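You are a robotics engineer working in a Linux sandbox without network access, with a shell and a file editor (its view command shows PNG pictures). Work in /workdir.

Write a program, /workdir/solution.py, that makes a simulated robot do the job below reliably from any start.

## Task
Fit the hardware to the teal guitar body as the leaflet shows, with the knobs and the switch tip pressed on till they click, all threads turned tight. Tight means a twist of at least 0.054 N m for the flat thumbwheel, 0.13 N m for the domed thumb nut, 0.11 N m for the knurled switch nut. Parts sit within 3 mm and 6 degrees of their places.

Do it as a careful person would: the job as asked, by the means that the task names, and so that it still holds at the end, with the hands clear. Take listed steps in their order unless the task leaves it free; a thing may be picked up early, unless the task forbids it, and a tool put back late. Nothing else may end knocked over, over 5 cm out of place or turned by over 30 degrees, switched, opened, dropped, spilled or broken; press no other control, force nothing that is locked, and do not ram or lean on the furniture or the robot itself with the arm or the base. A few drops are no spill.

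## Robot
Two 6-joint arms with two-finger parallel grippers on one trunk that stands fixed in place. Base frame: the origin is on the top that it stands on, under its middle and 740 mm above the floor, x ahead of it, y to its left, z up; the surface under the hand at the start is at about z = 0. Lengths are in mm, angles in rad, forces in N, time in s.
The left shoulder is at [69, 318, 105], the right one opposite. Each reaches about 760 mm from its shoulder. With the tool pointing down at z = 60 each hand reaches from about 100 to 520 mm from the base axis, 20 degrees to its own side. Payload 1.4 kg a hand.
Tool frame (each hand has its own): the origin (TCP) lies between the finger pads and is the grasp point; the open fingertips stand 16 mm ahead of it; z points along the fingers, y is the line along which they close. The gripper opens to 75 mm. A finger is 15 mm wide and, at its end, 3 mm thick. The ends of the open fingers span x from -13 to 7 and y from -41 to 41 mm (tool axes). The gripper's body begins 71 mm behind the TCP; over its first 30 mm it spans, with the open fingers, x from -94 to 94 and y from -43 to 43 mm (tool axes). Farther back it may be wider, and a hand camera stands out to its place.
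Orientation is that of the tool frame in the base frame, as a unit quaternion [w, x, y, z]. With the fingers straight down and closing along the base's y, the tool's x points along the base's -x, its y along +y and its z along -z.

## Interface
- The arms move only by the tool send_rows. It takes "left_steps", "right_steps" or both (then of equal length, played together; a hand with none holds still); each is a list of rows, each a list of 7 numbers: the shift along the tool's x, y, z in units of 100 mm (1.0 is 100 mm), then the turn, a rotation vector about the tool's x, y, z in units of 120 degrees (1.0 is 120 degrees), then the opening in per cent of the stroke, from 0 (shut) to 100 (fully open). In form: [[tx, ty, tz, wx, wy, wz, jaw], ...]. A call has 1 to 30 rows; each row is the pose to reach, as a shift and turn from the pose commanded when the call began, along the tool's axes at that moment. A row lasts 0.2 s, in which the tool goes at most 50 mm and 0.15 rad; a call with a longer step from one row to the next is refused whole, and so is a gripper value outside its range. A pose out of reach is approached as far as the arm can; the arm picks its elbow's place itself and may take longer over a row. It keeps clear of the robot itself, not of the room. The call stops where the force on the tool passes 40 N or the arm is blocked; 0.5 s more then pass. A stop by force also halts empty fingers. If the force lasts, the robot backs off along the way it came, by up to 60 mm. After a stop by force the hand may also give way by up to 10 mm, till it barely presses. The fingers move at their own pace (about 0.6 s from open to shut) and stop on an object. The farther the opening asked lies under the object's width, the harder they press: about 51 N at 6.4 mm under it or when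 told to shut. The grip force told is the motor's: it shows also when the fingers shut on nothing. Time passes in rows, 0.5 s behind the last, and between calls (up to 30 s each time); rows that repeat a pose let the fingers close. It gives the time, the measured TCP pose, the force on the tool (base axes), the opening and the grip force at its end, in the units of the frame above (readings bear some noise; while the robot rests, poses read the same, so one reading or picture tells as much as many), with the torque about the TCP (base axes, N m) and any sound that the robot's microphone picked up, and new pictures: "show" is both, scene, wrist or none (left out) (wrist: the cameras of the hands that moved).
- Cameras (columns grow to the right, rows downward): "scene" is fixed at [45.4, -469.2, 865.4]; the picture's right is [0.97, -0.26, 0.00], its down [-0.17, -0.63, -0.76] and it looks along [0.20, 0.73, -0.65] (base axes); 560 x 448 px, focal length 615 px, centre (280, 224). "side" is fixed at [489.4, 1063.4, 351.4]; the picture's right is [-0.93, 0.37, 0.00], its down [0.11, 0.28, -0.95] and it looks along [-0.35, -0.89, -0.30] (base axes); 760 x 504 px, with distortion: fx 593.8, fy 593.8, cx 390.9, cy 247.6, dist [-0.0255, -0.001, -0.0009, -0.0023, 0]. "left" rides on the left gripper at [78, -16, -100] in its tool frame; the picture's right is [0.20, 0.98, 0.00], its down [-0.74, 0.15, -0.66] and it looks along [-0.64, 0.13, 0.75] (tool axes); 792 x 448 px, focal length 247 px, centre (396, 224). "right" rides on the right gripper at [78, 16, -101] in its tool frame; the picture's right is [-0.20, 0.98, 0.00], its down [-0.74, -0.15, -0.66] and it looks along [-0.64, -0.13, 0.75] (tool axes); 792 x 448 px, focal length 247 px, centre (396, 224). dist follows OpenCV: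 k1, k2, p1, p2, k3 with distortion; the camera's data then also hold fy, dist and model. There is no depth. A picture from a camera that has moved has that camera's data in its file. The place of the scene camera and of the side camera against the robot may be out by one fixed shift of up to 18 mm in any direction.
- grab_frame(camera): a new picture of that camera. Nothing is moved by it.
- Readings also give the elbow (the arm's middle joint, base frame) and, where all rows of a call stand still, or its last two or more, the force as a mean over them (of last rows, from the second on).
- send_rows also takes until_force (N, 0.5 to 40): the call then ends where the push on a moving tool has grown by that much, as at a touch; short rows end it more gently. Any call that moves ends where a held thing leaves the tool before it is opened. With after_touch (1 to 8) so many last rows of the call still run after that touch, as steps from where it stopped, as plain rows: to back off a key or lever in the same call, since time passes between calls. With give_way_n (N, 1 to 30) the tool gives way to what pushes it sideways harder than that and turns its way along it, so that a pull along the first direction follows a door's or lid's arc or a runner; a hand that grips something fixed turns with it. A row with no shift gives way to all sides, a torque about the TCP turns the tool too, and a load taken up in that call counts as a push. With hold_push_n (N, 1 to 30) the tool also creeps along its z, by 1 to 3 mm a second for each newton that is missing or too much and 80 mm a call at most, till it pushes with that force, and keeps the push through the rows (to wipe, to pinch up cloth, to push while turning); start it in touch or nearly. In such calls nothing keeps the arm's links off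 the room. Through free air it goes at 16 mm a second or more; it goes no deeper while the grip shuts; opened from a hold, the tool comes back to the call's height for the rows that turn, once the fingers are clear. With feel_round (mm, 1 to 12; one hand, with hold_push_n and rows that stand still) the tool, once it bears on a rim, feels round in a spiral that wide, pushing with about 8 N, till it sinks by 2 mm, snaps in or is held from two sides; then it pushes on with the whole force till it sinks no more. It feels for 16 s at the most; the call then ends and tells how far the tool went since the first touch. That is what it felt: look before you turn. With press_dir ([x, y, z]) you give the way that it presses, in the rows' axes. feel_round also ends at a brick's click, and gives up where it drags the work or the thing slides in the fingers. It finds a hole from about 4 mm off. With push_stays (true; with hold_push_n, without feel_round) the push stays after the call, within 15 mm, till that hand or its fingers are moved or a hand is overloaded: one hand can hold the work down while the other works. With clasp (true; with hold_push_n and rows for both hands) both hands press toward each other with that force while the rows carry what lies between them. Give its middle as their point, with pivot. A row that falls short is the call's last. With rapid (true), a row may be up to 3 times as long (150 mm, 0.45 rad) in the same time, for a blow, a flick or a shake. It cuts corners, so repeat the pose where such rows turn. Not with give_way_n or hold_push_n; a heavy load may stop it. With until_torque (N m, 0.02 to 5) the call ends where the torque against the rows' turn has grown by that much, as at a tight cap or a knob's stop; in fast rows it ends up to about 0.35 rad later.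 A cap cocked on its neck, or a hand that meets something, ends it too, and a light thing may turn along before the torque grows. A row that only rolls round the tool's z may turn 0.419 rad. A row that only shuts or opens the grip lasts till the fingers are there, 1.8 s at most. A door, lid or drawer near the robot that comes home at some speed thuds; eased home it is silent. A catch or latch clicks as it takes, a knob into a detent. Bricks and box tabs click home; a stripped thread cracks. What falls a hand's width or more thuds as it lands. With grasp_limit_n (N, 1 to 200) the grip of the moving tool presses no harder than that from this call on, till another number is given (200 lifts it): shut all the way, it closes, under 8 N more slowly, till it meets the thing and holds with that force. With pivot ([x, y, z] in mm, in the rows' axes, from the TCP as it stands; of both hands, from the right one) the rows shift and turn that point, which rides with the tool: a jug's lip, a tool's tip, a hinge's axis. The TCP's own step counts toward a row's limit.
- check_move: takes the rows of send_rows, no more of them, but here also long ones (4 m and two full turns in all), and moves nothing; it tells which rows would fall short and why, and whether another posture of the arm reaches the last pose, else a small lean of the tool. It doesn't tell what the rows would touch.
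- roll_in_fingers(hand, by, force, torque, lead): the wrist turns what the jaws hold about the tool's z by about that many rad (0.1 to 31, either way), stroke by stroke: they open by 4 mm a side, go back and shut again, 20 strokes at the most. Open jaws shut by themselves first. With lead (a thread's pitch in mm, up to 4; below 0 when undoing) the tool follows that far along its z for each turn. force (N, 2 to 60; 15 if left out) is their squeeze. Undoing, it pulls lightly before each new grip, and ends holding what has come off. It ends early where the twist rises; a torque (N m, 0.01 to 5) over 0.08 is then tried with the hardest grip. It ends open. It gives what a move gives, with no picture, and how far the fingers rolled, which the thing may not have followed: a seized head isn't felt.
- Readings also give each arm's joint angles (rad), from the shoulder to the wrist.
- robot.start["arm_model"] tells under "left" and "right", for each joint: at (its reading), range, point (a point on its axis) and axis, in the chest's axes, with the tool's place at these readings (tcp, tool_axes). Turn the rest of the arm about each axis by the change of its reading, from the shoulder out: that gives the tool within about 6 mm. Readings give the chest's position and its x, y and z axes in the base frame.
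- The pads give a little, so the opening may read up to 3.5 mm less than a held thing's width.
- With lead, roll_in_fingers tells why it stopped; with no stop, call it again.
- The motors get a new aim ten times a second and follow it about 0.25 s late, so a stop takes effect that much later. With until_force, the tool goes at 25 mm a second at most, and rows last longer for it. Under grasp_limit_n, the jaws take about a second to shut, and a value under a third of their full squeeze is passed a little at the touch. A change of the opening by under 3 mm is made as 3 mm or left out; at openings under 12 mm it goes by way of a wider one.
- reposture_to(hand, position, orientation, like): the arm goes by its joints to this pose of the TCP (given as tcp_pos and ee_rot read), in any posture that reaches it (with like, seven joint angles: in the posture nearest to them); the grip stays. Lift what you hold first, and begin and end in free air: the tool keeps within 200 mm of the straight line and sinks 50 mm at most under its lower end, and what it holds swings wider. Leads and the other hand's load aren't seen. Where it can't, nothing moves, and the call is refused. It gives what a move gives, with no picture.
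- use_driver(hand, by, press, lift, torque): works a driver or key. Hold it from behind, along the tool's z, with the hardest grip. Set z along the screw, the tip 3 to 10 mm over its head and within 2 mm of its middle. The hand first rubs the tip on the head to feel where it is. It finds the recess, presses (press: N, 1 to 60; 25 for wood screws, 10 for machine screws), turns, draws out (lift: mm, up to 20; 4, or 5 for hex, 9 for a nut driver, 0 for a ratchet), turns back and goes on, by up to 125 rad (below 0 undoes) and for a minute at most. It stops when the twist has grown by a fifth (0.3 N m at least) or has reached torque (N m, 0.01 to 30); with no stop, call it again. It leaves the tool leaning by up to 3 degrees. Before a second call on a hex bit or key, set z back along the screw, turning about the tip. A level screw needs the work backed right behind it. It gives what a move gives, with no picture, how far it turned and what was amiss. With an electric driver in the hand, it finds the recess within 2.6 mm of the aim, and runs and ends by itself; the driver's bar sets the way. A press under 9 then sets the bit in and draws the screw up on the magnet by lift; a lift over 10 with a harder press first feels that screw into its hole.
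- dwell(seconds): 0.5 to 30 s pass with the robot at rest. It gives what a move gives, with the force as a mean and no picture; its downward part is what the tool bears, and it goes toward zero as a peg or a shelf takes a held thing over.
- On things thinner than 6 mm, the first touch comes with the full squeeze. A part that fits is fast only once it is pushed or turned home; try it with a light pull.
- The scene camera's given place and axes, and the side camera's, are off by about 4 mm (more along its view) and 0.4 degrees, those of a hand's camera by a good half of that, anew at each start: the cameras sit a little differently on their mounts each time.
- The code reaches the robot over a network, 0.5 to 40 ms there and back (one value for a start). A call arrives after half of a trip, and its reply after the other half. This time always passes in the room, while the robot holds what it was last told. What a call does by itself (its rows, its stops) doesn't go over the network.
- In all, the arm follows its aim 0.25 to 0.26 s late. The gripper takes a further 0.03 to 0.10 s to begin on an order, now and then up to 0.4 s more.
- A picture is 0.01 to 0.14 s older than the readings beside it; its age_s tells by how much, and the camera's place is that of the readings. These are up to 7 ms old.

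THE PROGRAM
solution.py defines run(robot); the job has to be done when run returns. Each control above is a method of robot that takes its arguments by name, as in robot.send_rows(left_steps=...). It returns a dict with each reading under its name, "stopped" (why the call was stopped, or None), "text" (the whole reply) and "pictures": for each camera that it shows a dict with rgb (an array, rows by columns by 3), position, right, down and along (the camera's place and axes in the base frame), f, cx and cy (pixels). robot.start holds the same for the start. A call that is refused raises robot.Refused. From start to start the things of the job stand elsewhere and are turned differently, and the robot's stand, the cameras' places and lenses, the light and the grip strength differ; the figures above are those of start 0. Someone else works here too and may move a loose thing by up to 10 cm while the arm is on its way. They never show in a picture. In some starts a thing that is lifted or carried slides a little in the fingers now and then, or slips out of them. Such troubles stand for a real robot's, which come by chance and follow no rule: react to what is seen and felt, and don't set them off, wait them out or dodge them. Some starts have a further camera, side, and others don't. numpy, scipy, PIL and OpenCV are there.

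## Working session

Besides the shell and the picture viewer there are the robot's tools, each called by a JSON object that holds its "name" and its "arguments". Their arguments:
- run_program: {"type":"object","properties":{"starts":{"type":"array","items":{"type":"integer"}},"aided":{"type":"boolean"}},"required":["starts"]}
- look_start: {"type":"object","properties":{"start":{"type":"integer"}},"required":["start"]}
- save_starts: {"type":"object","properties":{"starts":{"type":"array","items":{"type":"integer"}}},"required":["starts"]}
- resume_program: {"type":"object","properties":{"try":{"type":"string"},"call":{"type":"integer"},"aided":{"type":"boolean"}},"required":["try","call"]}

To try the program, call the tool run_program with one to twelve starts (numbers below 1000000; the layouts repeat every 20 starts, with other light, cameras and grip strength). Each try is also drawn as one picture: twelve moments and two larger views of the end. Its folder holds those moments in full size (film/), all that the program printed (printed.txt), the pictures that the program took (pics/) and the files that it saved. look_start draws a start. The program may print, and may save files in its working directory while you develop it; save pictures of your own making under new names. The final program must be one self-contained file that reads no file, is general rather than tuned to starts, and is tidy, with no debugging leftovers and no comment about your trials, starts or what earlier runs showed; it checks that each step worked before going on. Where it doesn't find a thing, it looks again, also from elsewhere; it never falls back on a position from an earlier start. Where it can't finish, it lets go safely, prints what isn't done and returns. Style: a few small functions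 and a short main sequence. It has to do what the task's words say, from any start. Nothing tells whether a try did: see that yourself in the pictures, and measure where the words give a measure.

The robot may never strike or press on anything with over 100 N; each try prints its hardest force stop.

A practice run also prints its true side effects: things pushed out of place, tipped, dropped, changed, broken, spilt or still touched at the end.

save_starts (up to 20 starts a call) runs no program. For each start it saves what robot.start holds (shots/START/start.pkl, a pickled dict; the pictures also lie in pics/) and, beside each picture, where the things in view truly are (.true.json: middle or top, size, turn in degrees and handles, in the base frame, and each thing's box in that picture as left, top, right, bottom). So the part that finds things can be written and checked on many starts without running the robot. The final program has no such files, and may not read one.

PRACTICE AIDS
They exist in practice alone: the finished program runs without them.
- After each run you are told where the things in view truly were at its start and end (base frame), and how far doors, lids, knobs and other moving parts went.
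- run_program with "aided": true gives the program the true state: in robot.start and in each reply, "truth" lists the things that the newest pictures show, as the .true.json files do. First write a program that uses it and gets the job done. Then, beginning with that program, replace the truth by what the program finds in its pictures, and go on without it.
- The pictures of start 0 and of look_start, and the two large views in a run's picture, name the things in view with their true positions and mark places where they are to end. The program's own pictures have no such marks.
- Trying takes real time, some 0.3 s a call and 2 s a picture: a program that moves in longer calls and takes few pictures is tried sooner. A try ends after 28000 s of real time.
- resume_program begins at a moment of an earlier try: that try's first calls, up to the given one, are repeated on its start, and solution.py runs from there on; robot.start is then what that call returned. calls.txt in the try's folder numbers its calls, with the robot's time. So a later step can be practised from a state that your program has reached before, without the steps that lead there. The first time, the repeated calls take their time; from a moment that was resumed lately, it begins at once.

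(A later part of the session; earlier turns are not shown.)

```bash
cd /workdir/src; cat 80_fit.py 60_parts.py 50_body.py
```

```text
# ------------------------------------------------------------------ fitting parts to the body

FIRST_TURN = 120
SCREW_LEAN = 12.0   # brings the wrist over the fingertips, so that the arm stays still while the hand turns


def see_body(bench, arm, covered=()):
    """Bring the body's pose up to date by a look at its features, of which parts may cover some."""
    view = arm.look()
    hidden = view.hidden.copy()
    if arm.load:
        view.hide([arm.load.kind.volume()], inv(arm.mount) @ arm.load.pose)
    screens = [apply(part.pose, part.kind.volume()) for part in [*bench.fitted, *covered]]
    guess = shift(*bench.body[:2, 3], BODY_HEIGHT) @ turn(bearing(bench.body[:3, 0]))
    fit = view.fit(CAVITIES + PEGS, inv(view.camera) @ guess, spread(3, 3, 1.5, 0.5, 1), (8, 6, 4, 3, 2, 2), screens, True)
    log('    body', show(view.camera @ fit.pose), 'edges %d sup %.2f' % (fit.edges, fit.support))
    if fit.support < 0.5:
        fit = fit_body(view, spot_body(view), screens)
        log('    BODY', show(view.camera @ fit.pose), 'edges %d sup %.2f' % (fit.edges, fit.support))
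    if fit.support < 0.5 or fit.edges < 40:
        raise Trouble('the body is not seen clearly')
    bench.body, view.hidden = view.camera @ fit.pose, hidden
    return view


def placing(bench, arm, step, held):
    """How easily an arm puts a part in its place, and the turn of the part about the vertical that suits it best."""
    yaws = np.arange(0, 360, 12 if step.kind.round else 180)
    ease = np.full(len(yaws), -1.0)
    for k, yaw in enumerate(yaws):
        hand = bench.body @ step.pose(step.entry + 5) @ turn(yaw) @ inv(held)
        out = hand[:2, 3] - arm.foot
        joints = arm.joints_for(hand) if hand[:2, 0] @ out > -0.5 * norm(out) and norm(out) < 560 else None
        if joints is not None:
            ease[k] = min((joints - arm.limits[:, 0]).min(), (arm.limits[:, 1] - joints).min())
    if step.starts_on_top:
        ease = np.min([np.roll(ease, k) for k in range(FIRST_TURN // 12 + 1)], axis=0)
    return ease.max(), yaws[ease.argmax()]


def choose_arm(bench, step):
    """The arm for a step, and how far its hand has to be tipped back to reach."""
    for lean, arm in itertools.product((0, SCREW_LEAN, 20), bench.arms):
        if placing(bench, arm, step, inv(shift(z=step.kind.grip) @ leant(lean)))[0] > 0.06:
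            return arm, lean
    raise Trouble(f'the place of the {step.kind.name} is out of reach')


def load_on_body(bench, arm, step):
    """Where the held part is, from its place on the body's top."""
    return (inv(bench.body @ step.pose(0)) @ arm.hand @ arm.load.pose)[:3, 3]


def catches(bench, arm, step):
    """Start a held nut on its thread, and try it with a light pull."""
    axis = shift(*(arm.hand @ arm.load.pose)[:3, 3])
    arm.move(*[axis @ turn(-angle) @ inv(axis) @ arm.hand for angle in range(0, FIRST_TURN + 1, 8)][1:], **arm.bearing_down(3))
    see_body(bench, arm)
    before = load_on_body(bench, arm, step)
    arm.move(shift(z=14) @ arm.hand, step=3.6)
    see_body(bench, arm)
    log('    pull', before, load_on_body(bench, arm, step))
    return load_on_body(bench, arm, step)[2] - before[2] < 2.2


def likeliest_offset(misses, play):
    """Where a part with some play most likely goes on, from where it is seen to belong, after some misses."""
    grid = np.array(list(itertools.product(span(4), repeat=2)))
    belief = (1 + norm(grid, axis=1) ** 2) ** -2
    for miss in misses:
        belief *= 1 - 0.9 * np.exp(-(norm(grid - miss, axis=1) / play) ** 4)
    return grid[(np.exp(-norm(grid[:, None] - grid, axis=2) ** 2 / 1.6) @ belief).argmax()]


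def insert(bench, arm, step):
    """Carry the held part to its place, and try till it goes on there."""
    ease, yaw = placing(bench, arm, step, arm.load.pose)
    log('    ease', ease, yaw)
    misses, play = [], 0.6 if step.kind is JACK else 1.1

    def aim():
        return bench.body @ step.pose(step.entry + 3) @ shift(*likeliest_offset(misses, play)) @ turn(yaw) @ inv(arm.load.pose)

    def sight():
        see_load(arm, see_body(bench, arm))

    arm.go_over(aim())
    arm.load.pose = see_load(arm, see_body(bench, arm), 1.5)
    while len(misses) < 9:
        arm.steer(aim, sight)
        arm.clicked = False
        arm.press(4, 4)
        see_body(bench, arm)
        *offset, height = load_on_body(bench, arm, step)
        log('    AT', likeliest_offset(misses, play), load_on_body(bench, arm, step), 'in hand', apply(inv(arm.hand) @ bench.body, [*step.at, height]) - arm.load.pose[:3, 3])
        if height < step.entry + 1.3 and catches(bench, arm, step) if step.starts_on_top else height < step.entry - 1:
            return
        misses.append(offset)
    raise Trouble(f'the {step.kind.name} does not go on')


def lower(bench, arm, step):
    """Let a part down as far as the hand can go with it."""
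    for _ in range(4):
        before = load_on_body(bench, arm, step)[2]
        if before < max(step.seat, -step.kind.grip) + 2 or arm.clicked:
            return
        arm.press(5, int(np.clip((before - step.seat) / 2, 3, 10)))
        log('    at', load_on_body(bench, arm, step))
        if before - load_on_body(bench, arm, step)[2] < 1:
            return


def click_on(bench, arm, step):
    """Press ever harder, till there is a click."""
    for force in (9, 15, 22, 30, 30):
        if not arm.clicked:
            arm.press(force, 6)
            log('    at', arm.load and load_on_body(bench, arm, step), arm.force)
    if not arm.clicked:
        with contextlib.suppress(Trouble):
            arm.move(shift(z=-8) @ arm.hand, step=2)
    arm.press(2, 3)


def press_home(bench, arm, step):
    """Press on the top of a part that stands on its place, with the fingertips."""
    kind = step.kind
    arm.opening = {RING: 40, WASHER: 20}.get(kind, 0)
    under = shift(z=-kind.size[2])
    yaw = placing(bench, arm, step, under @ leant(-SCREW_LEAN))[1]
    arm.go_over(bench.body @ step.pose(0) @ turn(yaw))
    see_body(bench, arm)
    arm.steer(lambda: bench.body @ step.pose(step.entry + 3) @ turn(yaw) @ inv(under) @ leant(SCREW_LEAN), lambda: see_body(bench, arm))
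    arm.clicked = False
    arm.press(8, 9)
    if step.clicks:
        click_on(bench, arm, step)
    let_go(arm, arm.opening)


def stroke_of(bench, arm, step):
    """The longest clockwise series of hand poses round a nut that an arm can go through."""
    centre = apply(bench.body, [*step.at, step.seat + 0.3 * step.kind.size[2] + 0.7])
    poses = [shift(*centre) @ turn(bearing(centre[:2] - arm.foot) + roll) @ leant(SCREW_LEAN) for roll in span(112, 16)[::-1]]
    runs = itertools.groupby(poses, key=lambda pose: arm.joints_for(pose, 0.025) is not None)
    stroke = max((list(run) for reachable, run in runs if reachable), key=len, default=[])
    if len(stroke) < 4:
        raise Trouble(f'the place of the {step.kind.name} is out of reach')
    return stroke


def screw(bench, arm, step):
    """Run a nut down its thread, stroke by stroke, till it is tight."""
    nut, turned = Part(step.kind, step.pose(step.seat + 2)), 0
    arm.load = None
    while turned < 10 * 360:
        stroke = stroke_of(bench, arm, step)
        here = np.argmin([norm(untwist(inv(pose) @ arm.hand)[3:]) for pose in stroke])
        arm.set_fingers(step.kind.size[1] + 11)
        arm.move(*[shift(z=3) @ pose for pose in stroke[here:0:-1]], stroke[0], rapid=True)
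        see_body(bench, arm, [nut])
        stroke = stroke_of(bench, arm, step)
        for _ in range(3):
            off = (inv(stroke[0]) @ arm.hand)[:3, 3]
            log('    off', off)
            if norm(off[:2]) > 7:
                raise Trouble(f'the fingers have strayed from the {step.kind.name}')
            if (abs(off) < [2.5, 3, 1.3]).all():
                break
            arm.move(stroke[0], step=1.5)
        arm.set_fingers(0)
        if abs(arm.gap + 1.5 - step.kind.size[1]) > 3.5:
            raise Trouble(f'the {step.kind.name} came off')
        before = arm.joints[5]
        arm.move(*stroke[1:], rapid=True, until_torque=1.6 * step.torque + 0.05)
        last = np.degrees(abs(arm.joints[5] - before))
        turned += last
        log('    turned', last, turned, arm.reply[arm.side + '_wrist_torque'], show(inv(bench.body @ step.pose(0)) @ arm.hand))
        if arm.reply['stopped'] and last < 30:
            return
    raise Trouble(f'the {step.kind.name} does not get tight')


def screw_again(bench, arm, step):
    """Come down round a nut that is on its thread, and screw it tight."""
    arm.opening = step.kind.size[1] + 11
    arm.go_over(stroke_of(bench, arm, step)[0])
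    see_body(bench, arm)
    arm.steer(lambda: stroke_of(bench, arm, step)[0], lambda: see_body(bench, arm))
    screw(bench, arm, step)
    let_go(arm, step.kind.size[1] + 9)


def seen_height(bench, view, step):
    """How well a view shows a part on its place, and at what height."""
    kind, found = step.kind, []
    play = 0.3 if kind.round else 0.7
    for height in np.arange(step.seat, step.entry + 3, 2.5):
        shape = [np.maximum(solid, [-999, -999, -height]) for solid in kind.shape]
        guess = inv(view.camera) @ bench.body @ step.pose(height)
        pose = view.fit(shape, guess, spread(play, play, 1.5, 1, 0.01 if kind.round else 1), (3, 2, 2)).pose
        found.append((view.agreement(shape, pose).mean(), (inv(bench.body) @ view.camera @ pose)[2, 3]))
    log('    sits', np.array(found).T)
    return max(found)


# ------------------------------------------------------------------ finding loose parts

CELL = 1.25


@functools.lru_cache(None)
def stencil(kind, yaw):
    """The grain of a part's face."""
    half = int(np.hypot(*kind.size[:2]) / 2 / CELL) + 4
    image = np.zeros((4 * (2 * half + 1),) * 2, np.float32)
    for k, outline in enumerate(kind.face):
        corners = (apply(turn(yaw), outline)[:, 1::-1] / CELL + half) * 4 + 1.5
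        cv2.fillConvexPoly(image, np.round(corners * 16).astype(np.int32), 0 if k else 1, shift=4)
    lines = grain(cv2.resize(cv2.GaussianBlur(image, (0, 0), 1.5), None, fx=0.25, fy=0.25, interpolation=cv2.INTER_AREA), 0.3)
    return lines / abs(lines).sum()


def likely_places(view, kind, area, reach):
    """Poses within reach of a level frame's origin at which a kind's face matches the view best."""
    xs, ys = (span(half, CELL) for half in reach)
    colour, seen = view.from_above(area @ shift(z=kind.face[0][0, 2]), xs, ys)
    lines = colour_grain(colour) * cv2.erode(seen.astype(np.uint8), np.ones((3, 3)))
    yaws = [0] if kind.round else range(0, 180, 4)
    size = [cv2.getOptimalDFTSize(n) for n in lines.shape]
    spectrum, matches = fft.fft2(lines.astype(np.complex64), size), []
    for yaw in yaws:
        half = len(stencil(kind, yaw)) // 2
        match = fft.ifft2(spectrum * fft.fft2(stencil(kind, yaw).astype(np.complex64), size).conj()).real
        matches.append(np.roll(match, (half, half), (0, 1))[:len(xs), :len(ys)])
    best, which = np.max(matches, axis=0), np.argmax(matches, axis=0)
    peaks = np.argwhere((best == cv2.dilate(best, np.ones((9, 9)))) & (best > 0.4))
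    peaks = sorted(peaks, key=lambda peak: -best[tuple(peak)])[:20 if kind.round else 5]
    return [area @ shift(xs[i], ys[j]) @ turn(yaws[which[i, j]]) for i, j in peaks]


@dataclass(eq=False)
class Part:
    kind: Kind
    pose: np.ndarray
    score: float = 1.0

    place = property(lambda self: self.pose[:2, 3])
    top = property(lambda self: self.pose[2, 3] + self.kind.size[2])
    shape = property(lambda self: [apply(self.pose, solid) for solid in self.kind.shape])

    def distance(self, points):
        """How far points lie from it, as seen from above."""
        local = abs(apply(inv(self.pose), points)[..., :2])
        half = np.array(self.kind.size[:2]) / 2
        return norm(local, axis=-1) - half[0] if self.kind.round else norm(np.maximum(local - half, 0), axis=-1)


def has_finish(view, kind, pose):
    """Whether a thing has a part's colour, and bare bench round it."""
    height = kind.face[0][0, 2]
    rim = kind.footprint(4)
    rim[:, 2] = np.where(rim[:, :2] @ inv(pose)[:2, 3] < 0, height, 0)
    face = kind.face[0] * [*(1 - 3.6 / np.ptp(kind.face[0], axis=0)[:2]), 1]
    rim, face = (view.project(pose, np.vstack([loop, (loop + np.roll(loop, 1, 0)) / 2])) for loop in (rim, face))
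    if view.shows(face).mean() < 0.7 or view.shows(rim).mean() < 0.3:
        return False
    rim, face = (tones(sample(view.image, pixels[view.shows(pixels)])) for pixels in (rim, face))
    contrast = np.median(face, 0) - np.median(rim, 0)
    wooden = (abs(rim - view.bench_tones) < [0.8, 0.3, 0.09]).all(1).mean()
    return wooden > 0.6 and (contrast > kind.finish[0]).all() and (contrast < kind.finish[1]).all()


def matches(view, kind, area, reach):
    """Things in an area that have the outlines of a kind of part."""
    for rough in likely_places(view, kind, area, reach):
        pose = view.fit(kind.shape, inv(view.camera) @ rough, spread(2, 2, 0.7, 0.2, 2), (3, 2, 2)).pose
        yield Part(kind, view.camera @ pose, view.likeness(kind, pose))


def parts_in(view, kinds):
    """The parts that a view shows standing on the bench."""
    area = shift(*view.camera[:2, 3]) @ turn(bearing(view.camera[:3, 2])) @ shift(150)
    return [part for kind in kinds for part in matches(view, kind, area, (160, 280))
            if part.score > 0.62 and has_finish(view, kind, inv(view.camera) @ part.pose)]


def sift(sightings):
    """One part for each thing that was seen, the likeliest first. Big parts rule out small ones in their place."""
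    def evidence(part):
        return sum(other.score ** 8 for other in sightings
                   if other.kind is part.kind and norm(other.place - part.place) < 12) ** 0.125 + part.score

    parts = []
    for part in sorted(sightings, key=lambda part: -evidence(part) - 0.2 * np.log(np.prod(part.kind.size))):
        if all(other.distance(part.pose[:3, 3]) > 8 and part.distance(other.pose[:3, 3]) > 8 for other in parts):
            parts.append(part)
    return sorted(parts, key=lambda part: -evidence(part))


# ------------------------------------------------------------------ the body, and calibration by it

def spot_body(view):
    """A rough pose of the body, from the shape of its teal top."""
    xs, ys = np.arange(0, 760, 2.0), np.arange(-560, 560, 2.0)
    colour, seen = view.from_above(shift(z=BODY_HEIGHT), xs, ys)
    top = (np.clip(teal(colour) / 0.1, -1, 1) * seen).astype(np.float32)
    best = (-1, None)
    for yaw in range(-42, 43, 6):
        outlines = [np.round(outline[:, :2] @ turn(yaw)[1::-1, :2].T / 2 + 145).astype(np.int32)
                    for outline in (BODY_OUTLINE, *CAVITIES)]
        inside = cv2.fillPoly(np.zeros((291, 291), np.uint8), outlines, 1)
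        bands = cv2.dilate(inside, np.ones((15, 15))) - cv2.erode(inside, np.ones((15, 15)))
        match = cv2.filter2D(top, -1, np.float32(bands * (2.0 * inside - 1) / bands.sum()))
        i, j = np.unravel_index(match.argmax(), match.shape)
        best = max(best, (match[i, j], shift(xs[i], ys[j], BODY_HEIGHT) @ turn(yaw)), key=lambda pair: pair[0])
    return best[1]


def fit_body(view, rough, screens=()):
    guess, doubt = inv(view.camera) @ rough, spread(15, 15, 15, 5, 5)
    first = view.fit(CAVITIES, guess, doubt, (12, 9, 7, 5, 4), [*PEGS, *screens], True)
    return view.fit(CAVITIES + PEGS, guess, doubt, (4, 3, 3, 2, 2), screens, True, first.pose)


def seat_camera(arm, views):
    """Find where the camera sits on the hand, from the fingers in its pictures."""
    mounts = []
    for view in views:
        masked, view.hidden = view.hidden, np.zeros_like(view.hidden)
        view.hidden[270:] = 1
        fit = view.fit(fingers(view.gap), inv(arm.mount), spread(3, 3, 3, 0.01, 0.01), (8, 6, 4, 3, 2, 2))
        mounts.append(inv(fit.pose)[:3, 3])
        view.hidden = masked
    arm.mount[:3, 3] = np.median(mounts, axis=0)


def calibrate(arms, sights, body):
    """Find the arms' errors and the body's pose, from (arm, view, fit) of the body."""
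    def unpack(values):
        for arm, errors in zip(arms, values[4:].reshape(len(arms), -1)):
            arm.errors = errors * LIKELY_ERRORS
        return shift(values[0], values[1], BODY_HEIGHT + values[2]) @ turn(values[3])

    def misfits(values):
        placed = unpack(values)
        return np.array([scale @ untwist(inv(fit.pose) @ inv(arm.hand_at(view.joints) @ arm.mount) @ placed)
                         for (arm, view, fit), scale in zip(sights, scales)])

    play = np.diag(spread(0.7, 0.7, 0.7, 0.2, 0.2) ** 2)
    scales = [inv(np.linalg.cholesky(play + inv(fit.weight + 1e-6 * np.eye(6)))) for _, _, fit in sights]
    values = np.r_[body[:2, 3], 0, bearing(body[:3, 0]), np.zeros(len(arms) * len(LIKELY_ERRORS))]
    prior = np.r_[0, 0, 1, 0, np.ones(len(values) - 4)]
    for tolerance in (1000, 30, 8, 4):
        misfit = misfits(values)
        slopes = np.array([(misfits(values + step) - misfit).ravel() * 100 for step in np.eye(len(values)) / 100])
        weights = np.repeat(1 / (1 + (norm(misfit, axis=1) / tolerance) ** 2), 6)
        values -= np.linalg.solve(slopes * weights @ slopes.T + np.diag(prior), slopes * weights @ misfit.ravel() + prior * values)
    return unpack(values)


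def look_from(arm, radius, out, roll, height=TRAVEL_HEIGHT + 10):
    """A view from a place given by its distance and direction from the arm's foot."""
    arm.travel(arm.aloft(shift(*arm.foot, height) @ turn(out) @ shift(radius) @ turn(roll)))
    return arm.look()


def sight_body(view):
    fit = fit_body(view, spot_body(view))
    return fit if fit.support > 0.6 and fit.edges > 200 else None


def find_body(arms):
    """Look for the body with one hand after the other, and return its rough pose."""
    for out, arm in itertools.product((-40, -10, -65), arms):
        view = look_from(arm, 270, out * np.sign(arm.foot[1]), 0)
        fit = sight_body(view)
        if fit:
            return view.camera @ fit.pose
    raise Trouble('the teal body was not found')


def study_body(arms, body):
    """Look at the body from several sides with each hand, and calibrate the arms by it."""
    sights = []
    for arm in arms:
        middle, views = apply(body, [-10, -10, 0])[:2] - arm.foot, []
        for roll, back in ((-95, 30), (-50, 40), (0, 130), (0, 20), (50, 40), (95, 30)):
            place = middle - apply(turn(bearing(middle) + roll), [back, 0, 0])[:2]
            views.append(look_from(arm, min(norm(place), 460), bearing(place), roll))
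        seat_camera(arm, views)
        fits = [(arm, view, sight_body(view)) for view in views]
        sights += [sight for sight in fits if sight[2]]
    return calibrate(arms, sights, body)
```

```bash
cd /workdir/src; cat 20_shapes.py 30_vision.py; cat ../dev/dbg.py ../dev/e_mech.py ../dev/e_grip.py ../dev/sm.sh ../dev/build.py
```

```text
# ------------------------------------------------------------------ shapes
# A shape is a list of convex point sets: solids, and flat marks such as holes.
# A part stands on its origin, with its long side along x.

def disc(radius, z, x=0.0, y=0.0):
    angle = rad(np.arange(0, 360, 12))
    return np.c_[x + radius * np.cos(angle), y + radius * np.sin(angle), np.full(30, z)]


def plate(length, width, z, corner=0.0, x=0.0, y=0.0):
    angle = rad(np.arange(7.5, 360, 15))
    rim = np.c_[np.cos(angle), np.sin(angle)]
    rim = np.sign(rim) * [length / 2 - corner, width / 2 - corner] + corner * rim / rim.max()
    return np.c_[rim + [x, y], np.full(24, z)]


def lathe(profile, x=0.0, y=0.0):
    return np.vstack([disc(radius, z, x, y) for radius, z in profile])


def bar(length, width, foot, top, corner=0.0, bevel=0.0, x=0.0, y=0.0):
    return np.vstack([plate(length - 2 * cut, width - 2 * cut, z, max(corner - cut, 0), x, y)
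                      for cut, z in ((0, foot), (0, top - bevel), (bevel, top))])


def peg(radius, foot, top, x, y):
    return lathe([(radius, foot), (radius, top - 1), (radius - 0.8, top)], x, y)


# A hand's frame lies between the fingertips, with z up the fingers and x away from the camera.
TCP = shift(z=15) @ turn(180, (0, 1, 0))
FINGER_CUTS = [(-6.1, 5.6, -0.1, 3.1, 1.0), (-5.9, 24.7, 0.4, 5.8, 22.9), (-6.2, 76.7, 4.3, 28.8, 79.0)]


def fingers(gap):
    """The lower and upper halves of both fingers."""
    cuts = [np.array([[front, gap / 2 + inner, z], [front, gap / 2 + outer, z], [back, gap / 2 + inner, z]])
            for front, back, inner, outer, z in FINGER_CUTS]
    return [np.vstack(cuts[k:k + 2]) * [1, side, 1] for side in (1, -1) for k in (0, 1)]


# The body's origin is on its top, in the middle of the cavity next to the bridge.
# Its edge is rounded off beyond the outline of the flat top.
BODY_HEIGHT, BODY_ROUNDING = 44.0, 5.0
BODY_OUTLINE = np.float32([
    (-80.2, 153.1), (-104.7, 140.2), (-122.5, 123.8), (-134.9, 104.3), (-141.8, 82.3), (-143, 59.6), (-138.5, 36.4),
    (-128.9, 11.4), (-98.7, -46.1), (-95.2, -56.5), (-93, -68.3), (-93.6, -81.4), (-98.2, -96.6), (-112, -129.9),
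    (-116.1, -149.2), (-115.6, -165.1), (-111.4, -181.2), (-104.6, -193.7), (-95.2, -202.1), (-88.1, -203.8),
    (-79.3, -201.1), (-72, -193.7), (-65.9, -182.4), (-55.4, -156), (-49.7, -148.9), (-45.1, -146.6),
    (-37.5, -148.9), (-24.6, -160), (-13.7, -163.3), (-1.9, -163.4), (27.8, -159.9), (44.8, -161.2), (49.2, -162.4),
    (56.3, -174.2), (61.2, -187.7), (70.6, -227.5), (75.7, -239), (86.3, -248.2), (93.1, -250.3), (100.7, -248.7),
    (104.6, -245.4), (112.8, -234.5), (119.2, -214.9), (121.9, -190.8), (120.3, -167.5), (114.8, -144.4),
    (99.6, -104), (95.2, -86.4), (95, -71.2), (97.9, -56.8), (104.1, -40.6), (128.7, 7.4), (137.4, 29.7),
    (142.8, 51.2), (144.5, 71.9), (143, 91.4), (138.6, 105.5), (132.8, 111.9), (126.7, 113.2), (101.8, 107),
    (90.1, 105.7), (76.6, 108.3), (63.3, 116), (52.1, 125.5), (32.9, 143.8), (22.4, 152), (11.9, 157.7),
    (-0.5, 161.6), (-24.5, 163.7), (-52.3, 160.9)])
LEAFLET_FOOT = shift(168, 335, -BODY_HEIGHT)
BRIDGE_CAVITY, NECK_CAVITY, JACK_CAVITY, SWITCH = (0, 0), (0, -76), (-78, -32), (72, -90)
POSTS, STUDS = [(-37, 46), (37, 46)], [(-41, 88), (41, 88)]
NECK_POTS, TAIL_POTS = [(-110, 26), (-80, 58)], [(-116, 84), (-82, 122)]
POTS = NECK_POTS + TAIL_POTS
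CAVITIES = [plate(71.4, 39.4, 0, 0, *BRIDGE_CAVITY), plate(71.4, 39.4, 0, 0, *NECK_CAVITY),
            plate(19.4, 41.4, 0, 0, *JACK_CAVITY), plate(44, 45.2, 0, 0, 0, -135.7)]
PEGS = ([peg(1.9, 1.9, 22.7, *at) for at in POSTS] + [lathe([(5.1, 0), (5.1, 1.9)], *at) for at in POSTS]
        + [peg(2.9, 2, 11.8, *at) for at in POTS] + [lathe([(4.7, 0), (4.7, 2)], *at) for at in POTS]
        + [peg(2.8, 0, 21.6, *at) for at in STUDS] + [peg(5.7, 0, 11, *SWITCH), peg(1.8, 11, 26.4, *SWITCH)])


# Least and most brightness, warmth and greenness of a finish, against the bench round it.
GOLD, CHROME = ((-9, -9, 0.07), (9, 9, 9)), ((-1, -9, -9), (9, -0.02, 0.04))
BLACK, CREAM = ((-9, -9, -9), (-0.2, 0.12, 0.05)), ((0.15, -9, -9), (9, 0.07, 0.09))
ORANGE = ((-0.5, 0.3, -9), (9, 9, 9))


@dataclass(eq=False)
class Kind:
    """A kind of part."""
    name: str
    size: tuple     # length, width and height
    finish: tuple
    solids: list    # the outlines that a camera can rely on
    marks: list     # holes and other flat outlines on them
    face: list      # its level outlines as seen from above, all at about one height
    grip: float = 0  # the height at which the fingertips hold it

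    shape = property(lambda self: self.solids + self.marks)
    round = property(lambda self: self.size[0] == self.size[1])

    def footprint(self, margin=0.0, z=0.0):
        length, width = np.add(self.size[:2], 2 * margin)
        return plate(length, width, z, width / 2 if self.round else max(margin, 0) + 2)

    def volume(self):
        return np.vstack([self.footprint(), self.footprint(0, self.size[2])])


def poles(z):
    return [disc(2.6, z, x, y) for x in range(-25, 26, 10) for y in (-9, 9)]


def holes(radius, z, apart):
    return [disc(radius, z, x) for x in (-apart / 2, apart / 2)]


def knob(name, finish):
    return Kind(name, (23.6, 23.6, 16), finish, [lathe([(11.8, 0), (11.8, 13), (11.4, 15)])], [disc(7.1, 16)],
                [disc(11.6, 15), disc(7.1, 15)])


BOBBINS = [bar(68, 18.6, 2.5, 25.3, 8.7, 0.5, 0, y) for y in (-9.2, 9.2)]
JACK = Kind('jack plate', (55, 28, 18), CHROME, [bar(55, 27.3, 12.3, 14.3, 12.3, 0.7)], [disc(3.1, 18)],
            [plate(55, 27.3, 14.3, 12.3), disc(3, 14.3)], grip=10)
GOLD_PICKUP = Kind('gold pickup', (70, 38, 26), GOLD, [bar(70, 37.8, 0, 25, 2.6, 1.5)], poles(25.3),
                   [plate(69, 37, 25, 2), *poles(25)], grip=14)
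BLACK_PICKUP = Kind('black pickup', (70, 38, 26), BLACK, [bar(69.6, 37.6, 0, 2.5, 1.5), *BOBBINS], poles(25.7),
                    [plate(68, 37, 25.4, 8.7), *poles(25.4)], grip=14)
WASHER = Kind('washer', (34, 34, 4), CREAM, [lathe([(17.1, 0), (17.1, 4)])], [disc(6.2, 4)], [disc(17, 4), disc(6.2, 4)])
WHEEL = Kind('thumbwheel', (21, 21, 6), GOLD, [lathe([(10.6, 0), (10.6, 5.2), (10, 5.8)])], [disc(2.2, 5.8), disc(10.3, 5.7)],
             [disc(10.5, 5.6), disc(2.1, 5.6)])
RING = Kind('ring', (90, 48, 8), CREAM, [bar(90, 47.8, 0, 7.6, 1.3)], [plate(71.5, 39.3, 7.6)],
            [plate(90, 48, 7.6, 1.3), plate(71.5, 39.3, 7.6)])
NUT = Kind('switch nut', (19.5, 19.5, 6), BLACK, [lathe([(9.7, 0), (9.7, 5.8)])], [], [disc(9.7, 3), disc(5.6, 3)])
TAILPIECE = Kind('tailpiece', (102, 18, 14), CHROME, [bar(102, 18, 11.5, 14, 7, 2.4)], holes(3.3, 14, 82),
                 [plate(101, 17, 13.5, 7), *holes(3.3, 13.5, 82)])
BRIDGE = Kind('bridge', (90, 14, 13), GOLD, [bar(90, 13.8, 0, 10, 6, 1)], holes(2.3, 10, 74),
              [plate(90, 14, 10, 6), *holes(2.3, 10, 74)])
TIP = Kind('switch tip', (10.4, 10.4, 16), CREAM, [lathe([(5.2, 0), (5.2, 13.2), (3.5, 16)])], [], [disc(5.2, 13)])
DOME = Kind('domed nut', (18, 18, 13), CHROME, [lathe([(9, 0), (9, 9.3)]), lathe([(9, 9.3), (8, 10.6), (5.5, 12), (0.5, 13)])],
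            [], [disc(9, 9.5)])
ORANGE_KNOB, BLACK_KNOB = knob('orange knob', ORANGE), knob('black knob', BLACK)


@dataclass(eq=False)
class Step:
    """A part and its place on the body."""
    kind: Kind
    at: tuple
    entry: float        # the height of its foot where it meets its peg or rim
    seat: float         # and where it is home
    yaw: float = 0
    torque: float = 0   # N m that make its thread tight
    clicks: bool = False

    starts_on_top = property(lambda self: self.kind in (NUT, DOME))

    def pose(self, height):
        return shift(*self.at, height) @ turn(self.yaw)


LEAFLET = [Step(JACK, JACK_CAVITY, 0, -12.3, yaw=90), Step(GOLD_PICKUP, BRIDGE_CAVITY, 0, -12.5),
           Step(BLACK_PICKUP, NECK_CAVITY, 0, -12.5),
           Step(WASHER, SWITCH, 11, 0), *[Step(WHEEL, at, 22.7, 1.9, torque=0.054) for at in POSTS],
           *[Step(RING, at, 10, 0) for at in (BRIDGE_CAVITY, NECK_CAVITY)],
           Step(NUT, SWITCH, 11, 4, torque=0.11), Step(TAILPIECE, (0, 88), 21.6, 0), Step(BRIDGE, (0, 46), 22.7, 7.7),
           Step(TIP, SWITCH, 26.4, 15, clicks=True), *[Step(DOME, at, 21.6, 14, torque=0.13) for at in STUDS],
           *[Step(ORANGE_KNOB, at, 11.8, 1, clicks=True) for at in NECK_POTS],
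           *[Step(BLACK_KNOB, at, 11.8, 1, clicks=True) for at in TAIL_POTS]]
KINDS = list({step.kind: None for step in LEAFLET})


# ------------------------------------------------------------------ fitting shapes to pictures

def teal(colour):
    return (colour[..., 1] - colour[..., 0]) / (colour[..., 1] + colour[..., 0] + 20)


def sample(image, pixels):
    grid = np.asarray(pixels, np.float32).reshape(-1, np.shape(pixels)[-2], 2)
    values = cv2.remap(image, grid, None, cv2.INTER_LINEAR, borderMode=cv2.BORDER_REPLICATE)
    return values.reshape(np.shape(pixels)[:-1] + image.shape[2:])


def tones(colour):
    """Brightness, warmth (red to blue) and greenness of colours, as logarithms."""
    mix = np.float32([[0.3, 0.5, 0.2], [1, 0, -1], [-0.5, 1, -0.5]])
    return np.log(colour + np.float32(12)) @ mix.T


def grain(image, faint):
    """The direction of the edges in an image, as complex numbers of twice its angle and a size up to 1."""
    down, across = (cv2.Sobel(image, cv2.CV_32F, *order, scale=1 / 8).reshape(*image.shape[:2], -1)
                    for order in ((0, 1), (1, 0)))
    return ((across + 1j * down) ** 2).sum(2) / ((across ** 2 + down ** 2).sum(2) + faint ** 2)


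def colour_grain(image):
    return grain(tones(image) * np.float32([1, 1.5, 1.5]), 0.025)


@dataclass
class Fit:
    pose: np.ndarray        # in the camera's frame
    weight: np.ndarray      # what the edges tell about a twist of that pose
    edges: int              # points of the outline that lie on an edge
    support: float          # their share of the visible outline


class View:
    """A picture of a hand camera, with the pose of the camera."""

    def __init__(self, picture, arm):
        self.image = cv2.GaussianBlur(picture['rgb'].astype(np.float32), (0, 0), 0.6)
        self.focal, self.centre = picture['f'], np.array([picture['cx'], picture['cy']]) - 0.5
        self.joints, self.gap, self.camera = arm.joints, arm.gap, arm.hand @ arm.mount
        self.hidden = np.zeros(self.image.shape[:2], np.uint8)
        self.hidden[300:, 170:620] = 1
        self.hide(fingers(self.gap), inv(arm.mount))

    def grain(self):
        lines = colour_grain(self.image)
        return np.dstack([lines.real, lines.imag])

    def bench_tones(self):
        colours = tones(self.image[:200:4, ::4]).reshape(-1, 3)
        wooden = (colours[:, 1] > 0.1) & (colours[:, 2] < 0.1)
        return np.median(colours[wooden] if wooden.any() else colours, axis=0)

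    def project(self, pose, points):
        points = apply(pose, points)
        return points[..., :2] / np.maximum(points[..., 2:], 5) * self.focal + self.centre

    def hull(self, pose, points):
        return cv2.convexHull(np.round(self.project(pose, points)).astype(np.int32))

    def hide(self, shape, pose):
        for solid in shape:
            cv2.fillConvexPoly(self.hidden, self.hull(pose, solid), 1)
            cv2.polylines(self.hidden, [self.hull(pose, solid)], True, 1, 5)

    def shows(self, pixels):
        inside = ((pixels > 3) & (pixels < np.array(self.hidden.shape[::-1]) - 4)).all(-1)
        column, row = np.moveaxis(np.where(inside[..., None], pixels + 0.5, 0).astype(int), -1, 0)
        return inside & (self.hidden[row, column] == 0)

    def rim(self, pose):
        """Points at which the sight passes over the body's far edge, and their outward normals in the picture."""
        sides = np.roll(BODY_OUTLINE, -1, 0) - BODY_OUTLINE
        k, share = np.array([(k, at / length) for k, length in enumerate(norm(sides, axis=1))
                             for at in np.arange(1.5, length, 3)]).T
        along = np.c_[sides, 0 * sides[:, 0]][k.astype(int)]
        centres = np.c_[BODY_OUTLINE[k.astype(int)], 0 * k - BODY_ROUNDING - 0.25] + share[:, None] * along
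        outward = np.cross(along, inv(pose)[:3, 3] - centres)
        outward /= norm(outward, axis=1)[:, None]
        points, normals = centres + BODY_ROUNDING * outward, outward @ pose[:2, :3].T
        far = (outward[:, 2] > 0.05) & (apply(pose, points)[:, 2] > 30)
        return np.c_[points, normals / norm(normals, axis=1)[:, None], 0 * k][far]

    def outline(self, shape, pose, screens=(), of_body=False):
        """Visible points on a shape's outlines, and their outward normals in the picture."""
        heights = np.full(self.hidden.shape, -1e3, np.float32)
        for solid in sorted([*shape, *screens], key=lambda points: points[:, 2].max()):
            if np.ptp(solid[:, 2]) > 0 and apply(pose, solid)[:, 2].min() > 10:
                cv2.fillConvexPoly(heights, self.hull(pose, solid), solid[:, 2].max())
        found = [self.rim(pose) if of_body else np.zeros((0, 6))]
        for solid in shape:
            if apply(pose, solid)[:, 2].min() > 10:
                pixels = self.project(pose, solid)
                start = cv2.convexHull(pixels.astype(np.float32), returnPoints=False).ravel()
                end = np.roll(start, -1)
                side = pixels[end] - pixels[start]
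                length = norm(side, axis=1) + 1e-9
                along = np.arange(1, min(length.sum(), 3000), 2.0)
                k = np.searchsorted(np.cumsum(length), along)
                share = 1 - (np.cumsum(length)[k] - along) / length[k]
                points = solid[start[k]] + share[:, None] * (solid[end[k]] - solid[start[k]])
                normals = side[k, ::-1] * [1, -1] / length[k, None]
                found.append(np.c_[points, normals, np.full(len(k), solid[:, 2].max())])
        points, normals, top = np.split(np.vstack(found), [3, 5], axis=1)
        pixels = self.project(pose, points)
        seen = np.flatnonzero(self.shows(pixels))
        outer, inner = (heights[tuple(np.round(pixels[seen] + step * normals[seen]).astype(int).T[::-1])]
                        for step in (2.5, -1.5))
        seen = seen[(outer < points[seen, 2] + 0.5) & (inner < top[seen, 0] + 0.1)]
        return points[seen], normals[seen]

    def edges(self, pixels, normals, reach, on_teal):
        """How far along each normal the likeliest edge lies, and how strong it is."""
        steps = np.arange(-reach - 3, reach + 3.1, 0.5)
        line, across = pixels[:, None] + steps[:, None] * normals[:, None], normals[:, None, ::-1] * [1, -1]
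        colours = sum(sample(self.image, line + side * across) for side in (-1, 0, 1)) / 3
        slope = norm(colours[:, 6:-4] - colours[:, 4:-6], axis=2)
        inner, outer, steps = colours[:, 1:-9], colours[:, 9:-1], steps[5:-5]
        strength = slope / np.sqrt(20 + (inner + outer).mean(2) / 2)
        inner, outer = teal(inner[on_teal]), teal(outer[on_teal])
        strength[on_teal] *= np.clip([(outer - inner) / 0.15, outer / 0.1 + 0.5, (0.12 - inner) / 0.1], 0, 1).prod(0)
        peaks = (slope[:, 1:-1] >= slope[:, 2:]) & (slope[:, 1:-1] > slope[:, :-2])
        strength = strength[:, 1:-1] * peaks * np.exp(-(steps[1:-1] / reach) ** 2)
        row, best = np.arange(len(pixels)), strength.argmax(1)
        left, middle, right = (slope[row, best + k] for k in range(3))
        return steps[best + 1] + 0.25 * (left - right) / np.minimum(left - 2 * middle + right, -1e-6), strength[row, best]

    def fit(self, shape, guess, doubt, reaches=(4, 3, 2, 2), screens=(), of_body=False, start=None):
        """Move a shape from a guessed pose, no further than doubt suggests, onto the picture's edges."""
        pose = guess if start is None else start
        for reach in reaches:
            points, normals = self.outline(shape, pose, screens, of_body)
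            if len(points) < 6:
                return Fit(pose, np.zeros((6, 6)), 0, 0.0)
            pixels = self.project(pose, points)
            offset, strength = self.edges(pixels, normals, reach, of_body & (points[:, 2] >= 0))
            goal, trust = (pixels * normals).sum(1) + offset, np.clip(strength / 0.6 - 0.5, 0, 1)
            for _ in range(3):
                seen = apply(pose, points)
                error = goal - (self.project(pose, points) * normals).sum(1)
                pull = np.c_[normals, -(normals * seen[:, :2]).sum(1) / seen[:, 2]] * self.focal / seen[:, 2:]
                pull = pull @ pose[:3, :3]
                slopes = np.c_[pull, np.cross(points, pull)]
                weights = trust / (1 + (4 * error / reach) ** 2) / (reach / 2) ** 2
                weight = slopes.T @ (slopes * weights[:, None])
                away = untwist(inv(guess) @ pose) / doubt ** 2
                pose = pose @ twist(np.linalg.solve(weight + np.diag(doubt ** -2), slopes.T @ (weights * error) - away))
        hits = trust * (abs(error) < 0.9)
        return Fit(pose, weight, int(hits.sum()), hits.mean())

    def agreement(self, shape, pose, screens=()):
        """How well the picture's edges run along each point of a shape's outlines, from -1 to 1."""
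        points, normals = self.outline(shape, pose, screens)
        if len(points) < 4:
            return np.zeros(1)
        pixels, expected = self.project(pose, points), (normals @ [1, -1j]) ** 2
        return np.max([(sample(self.grain, pixels + side * normals) @ [1, 1j] * expected).real for side in (-0.5, 0.5)], 0)

    def snap(self, kind, pose, xs, ys):
        """A part's pose, shifted within its own plane to where its outlines best match the picture."""
        points, normals = self.outline(kind.shape, pose)
        if len(points) < 4:
            return pose
        shifts = np.array(list(itertools.product(xs, ys, [0])))
        pixels = self.project(pose, points + shifts[:, None])
        match = (sample(self.grain, pixels) @ [1, 1j] * (normals @ [1, -1j]) ** 2).real * self.shows(pixels)
        return pose @ shift(*shifts[match.mean(1).argmax()])

    def likeness(self, kind, pose):
        """How much a part at a pose looks like the picture, up to 1."""
        whole = self.agreement(kind.shape, pose).mean()
        return min(whole, self.agreement(kind.marks, pose, kind.solids).mean() + 0.25) if kind.marks else whole

    def from_above(self, plane, xs, ys):
        """The picture, redrawn on a grid in a plane; and where that is seen."""
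        grid = np.stack(np.broadcast_arrays(xs[:, None], ys[None], 0), -1)
        pixels = self.project(inv(self.camera) @ plane, grid)
        return sample(self.image, pixels), self.shows(pixels)
# ---- debug harness
import pickle, time, traceback, os, glob
np.set_printoptions(precision=2, suppress=True, linewidth=200)
_log = open('log.txt', 'w', buffering=1)
_n = [0]
def log(*a): print(*a, file=_log)
_view_init = View.__init__
def _vi(self, picture, arm):
    _view_init(self, picture, arm); _n[0] += 1; self.n = _n[0]
    cv2.imwrite(f'v{self.n:03d}.png', picture['rgb'][:, :, ::-1], [cv2.IMWRITE_PNG_COMPRESSION, 1])
    pickle.dump(dict(side=arm.side, joints=arm.joints, gap=arm.gap, hand=arm.hand, mount=arm.mount.copy(), truth=_truth[0], call=_calls[0], load=arm.load and (arm.load.kind.name, arm.load.pose.copy()), opening=arm.opening), open(f'v{self.n:03d}.pkl', 'wb'))
    log(f'  [view {self.n}]')
View.__init__ = _vi
_calls = [0]; _truth = [None]; _cpu = [time.process_time()]
class Spy:
    def __init__(s, robot): s._r = robot; s.start = robot.start; s.Refused = robot.Refused
    def __getattr__(s, name):
        f = getattr(s._r, name)
        def call(**k):
            cpu = time.process_time() - _cpu[0]; r = f(**k); _calls[0] += 1; _cpu[0] = time.process_time(); _truth[0] = r.get('truth')
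            if cpu > 0.7: log('  cpu %.1f' % cpu)
            if name not in ('grab_frame', 'check_move'):
                side = k.get('hand') or ('left' if 'left_steps' in k else 'right' if 'right_steps' in k else 'left')
                opts = {a: b for a, b in k.items() if not a.endswith('_steps') and a not in ('press_dir', 'hand')}
                known = ('time_s', 'left_', 'right_', 'chest', 'left joints', 'right joints', 'truth')
                extra = ' | '.join(l for l in r['text'].split('\n') if l and not l.startswith(known) and not l.startswith('stops so far'))
                log(f"  #{_calls[0]} t={r['time_s']} {name.replace('send_rows', 'rows')} {side[0]} n={len(k.get(side + '_steps', []))} {opts or ''} z={r[side + '_tcp_pos'][2]} Fz={r[side + '_contact_force'][2]} gap={r[side + '_finger_gap']} {extra.replace('; the commanded pose is now the measured one', '')}")
            return r
        return call
def show(T): return untwist(T) * [1, 1, 1, 57.296, 57.296, 57.296]
def checkpoint(bench, step):
    P = lambda parts: [(p.kind.name, p.pose, p.score) for p in parts]
    arms = [{k: v for k, v in a.__dict__.items() if k not in ('robot', 'partner', 'reply')} | {'load': a.load and P([a.load])} for a in bench.arms]
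    pickle.dump(dict(body=bench.body, leaflet=bench.leaflet, loose=P(bench.loose), fitted=P(bench.fitted), ground=bench.ground, extra=(LEAFLET.index(step),), arms=arms), open(f'ck{_calls[0]:04d}.pkl', 'wb'))
    if step is LEAFLET[0] and not any(a.load for a in bench.arms):
        for p in bench.loose: log(p.kind.name, show(p.pose), p.score)
    log('CHECKPOINT', _calls[0], LEAFLET.index(step), step.kind.name, 'held' if any(a.load for a in bench.arms) else '')
def restore(robot, name, call):
    d = glob.glob(f'/workdir/runs/{name}*')[0]; s = pickle.load(open(f'{d}/ck{call:04d}.pkl', 'rb')); KN = {k.name: k for k in KINDS}
    for f in ('start.pkl', 'cal.pkl'): open(f, 'wb').write(open(f'{d}/{f}', 'rb').read())
    P = lambda parts: [Part(KN[n], p, sc) for n, p, sc in parts]
    arms = []
    for state in s['arms']:
        a = Arm.__new__(Arm); a.__dict__.update(dict(table=0.0, berth=12.0, load=None, clicked=False) | state); a.robot, a.reply = robot, robot.start; arms.append(a)
        a.load = a.load and P(a.load)[0]
    arms[0].partner, arms[1].partner = arms[::-1]; _calls[0] = call
    return Bench(arms, s['body'], s.get('leaflet', s['body'] @ shift(168, 335, -BODY_HEIGHT)), P(s['loose']), P(s['fitted']), s.get('ground', [p[1][:2, 3] for p in s['loose']])), s['extra'][0]
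def calibrated(bench):
    robot = bench.arms[0].robot; log('body', show(bench.body))
    pickle.dump({k: v for k, v in robot.start.items() if k != 'pictures'} | {'pictures': {s: robot.start['pictures'][s] for s in ('left', 'right')}}, open('start.pkl', 'wb'))
    pickle.dump((bench.body, [(a.errors, a.mount) for a in bench.arms], _n[0]), open('cal.pkl', 'wb'))
_run = run
def run(robot):
    try: _run(Spy(robot))
    except Exception: log(traceback.format_exc()); print('CRASH')
import re
def run(robot):
    arms = [Arm(robot, 'left'), Arm(robot, 'right')]; arms[0].partner, arms[1].partner = arms[::-1]
    res = []
    for arm, park in ((arms[0], None), (arms[1], 40), (arms[1], 100), (arms[1], -5)):
        if park is not None: arms[0].cross(arms[0].aloft(shift(*arms[0].foot, TRAVEL_HEIGHT) @ turn(park) @ shift(330)))
        for x, y in ((102, 239),):
            P = shift(x, y); toward = arm.to_robot(P); toward /= norm(toward)
            for heading, way, lean in itertools.product(range(0, 360, 15), (-90, -60, -30, 0, 30, 60, 90), (12, 20, 28, 36, 44, 52)):
                hand = pointed(P @ turn(heading), turn(way)[:2, :2] @ toward, lean)
                if apply(hand, [(a, b, 86) for a in (-94, 94) for b in (-43, 43)])[:, 2].min() < 0 or abs(hand[2, 1]) > 0.65: continue
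                if abs((bearing(hand[:3, 0]) - bearing(P[:2, 3] - arm.foot) + 180) % 360 - 180) > 135: continue
                stages = [arm.joints_for(shift(*toward * b, h) @ hand, 0.02) for b, h in ((0, HOVER), (0, 0), (4, 0), (8, 0), (12, 0), (18, 0))]
                if any(j is None for j in stages[:2]): continue
                try: route = [*np.linspace(arm.over(arm.hand), arm.over(hand), 6), *[j for j in stages if j is not None]]
                except Trouble: continue
                text = robot.check_move(**{arm.side + '_steps': arm.rows(arm.reading, [arm.chain(j)[0] for j in route])})['text']
                bad = [] if 'every row' in text else [int(k) for k in re.search(r'short: row ([0-9, ]+)', text).group(1).replace(',', ' ').split()]
                short = re.search(r'short by ([0-9.]+)', text)
                res.append((arm.side, park, x, y, heading, way, lean, bad, float(short.group(1)) if short else 0, hand, stages[1], text[:150]))
        pickle.dump(res, open('res.pkl', 'wb'))
# summary of a run
bash /workdir/dev/lq.sh $1 > /tmp/$1.txt
python3 - /tmp/$1.txt <<'P'
import sys,re
L=open(sys.argv[1]).read().split('\n');out=[];last=None
for i,l in enumerate(L):
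    if l.startswith('CHECKPOINT') and 'held' not in l: out.append('\n%d:%s'%(i+1,l[11:].strip()))
    elif 'TROUBLE' in l: out.append('[%d %s]'%(i+1,l[l.index('TROUBLE')+8:][:60]))
    elif l.startswith(' AT'):
        x=re.findall(r'-?\d+\.?\d*',l);out.append('AT(%.1f %.1f %.1f)'%tuple(map(float,x[2:5])))
    elif l.startswith(' pull'):
        x=re.findall(r'-?\d+\.?\d*',l);out.append('pull(%s>%s)'%(x[2],x[5]))
    elif l.startswith(' arm '): out.append(l[5]+l.split()[-1])
    elif l.startswith(' turned') and float(l.split()[1])<30: out.append('tight@%.0f'%float(l.split()[2]))
    elif l.startswith(' sits'):
        x=[float(t) for t in re.findall(r'-?\d+\.?\d*',l+L[i+1])];n=len(x)//2;out.append('sits %.2f@%.1f'%max(zip(x[:n],x[n:])))
    elif 'heard' in l: out.append(re.search(r'heard: *(\w+)',l).group(1))
    elif 'landed False' in l: out.append('noland')
    elif 'BODY' in l: out.append('BODY')
    elif 'dropped' in l: out.append(l[:100])
    elif 'Error' in l or 'Lost' in l: out.append(l[:100])
    elif 'moved [' in l:
        x=[float(t) for t in re.findall(r'-?\d+\.?\d*',l[l.index('moved'):])];out.append('.' if x[0]**2+x[1]**2<100 else 'moved%.0f,%.0f'%(x[0],x[1]))
print(*out)
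P
import glob,sys,os
root=os.path.dirname(os.path.dirname(os.path.abspath(__file__)))
src=''.join(open(f).read() for f in sorted(glob.glob(root+'/src/[0-9]*.py')))
open(root+'/dev/sol.py','w').write(src)
extra=''.join('\n\n'+open(f).read() for f in sys.argv[1:])
open(root+'/solution.py','w').write(src+extra)
```

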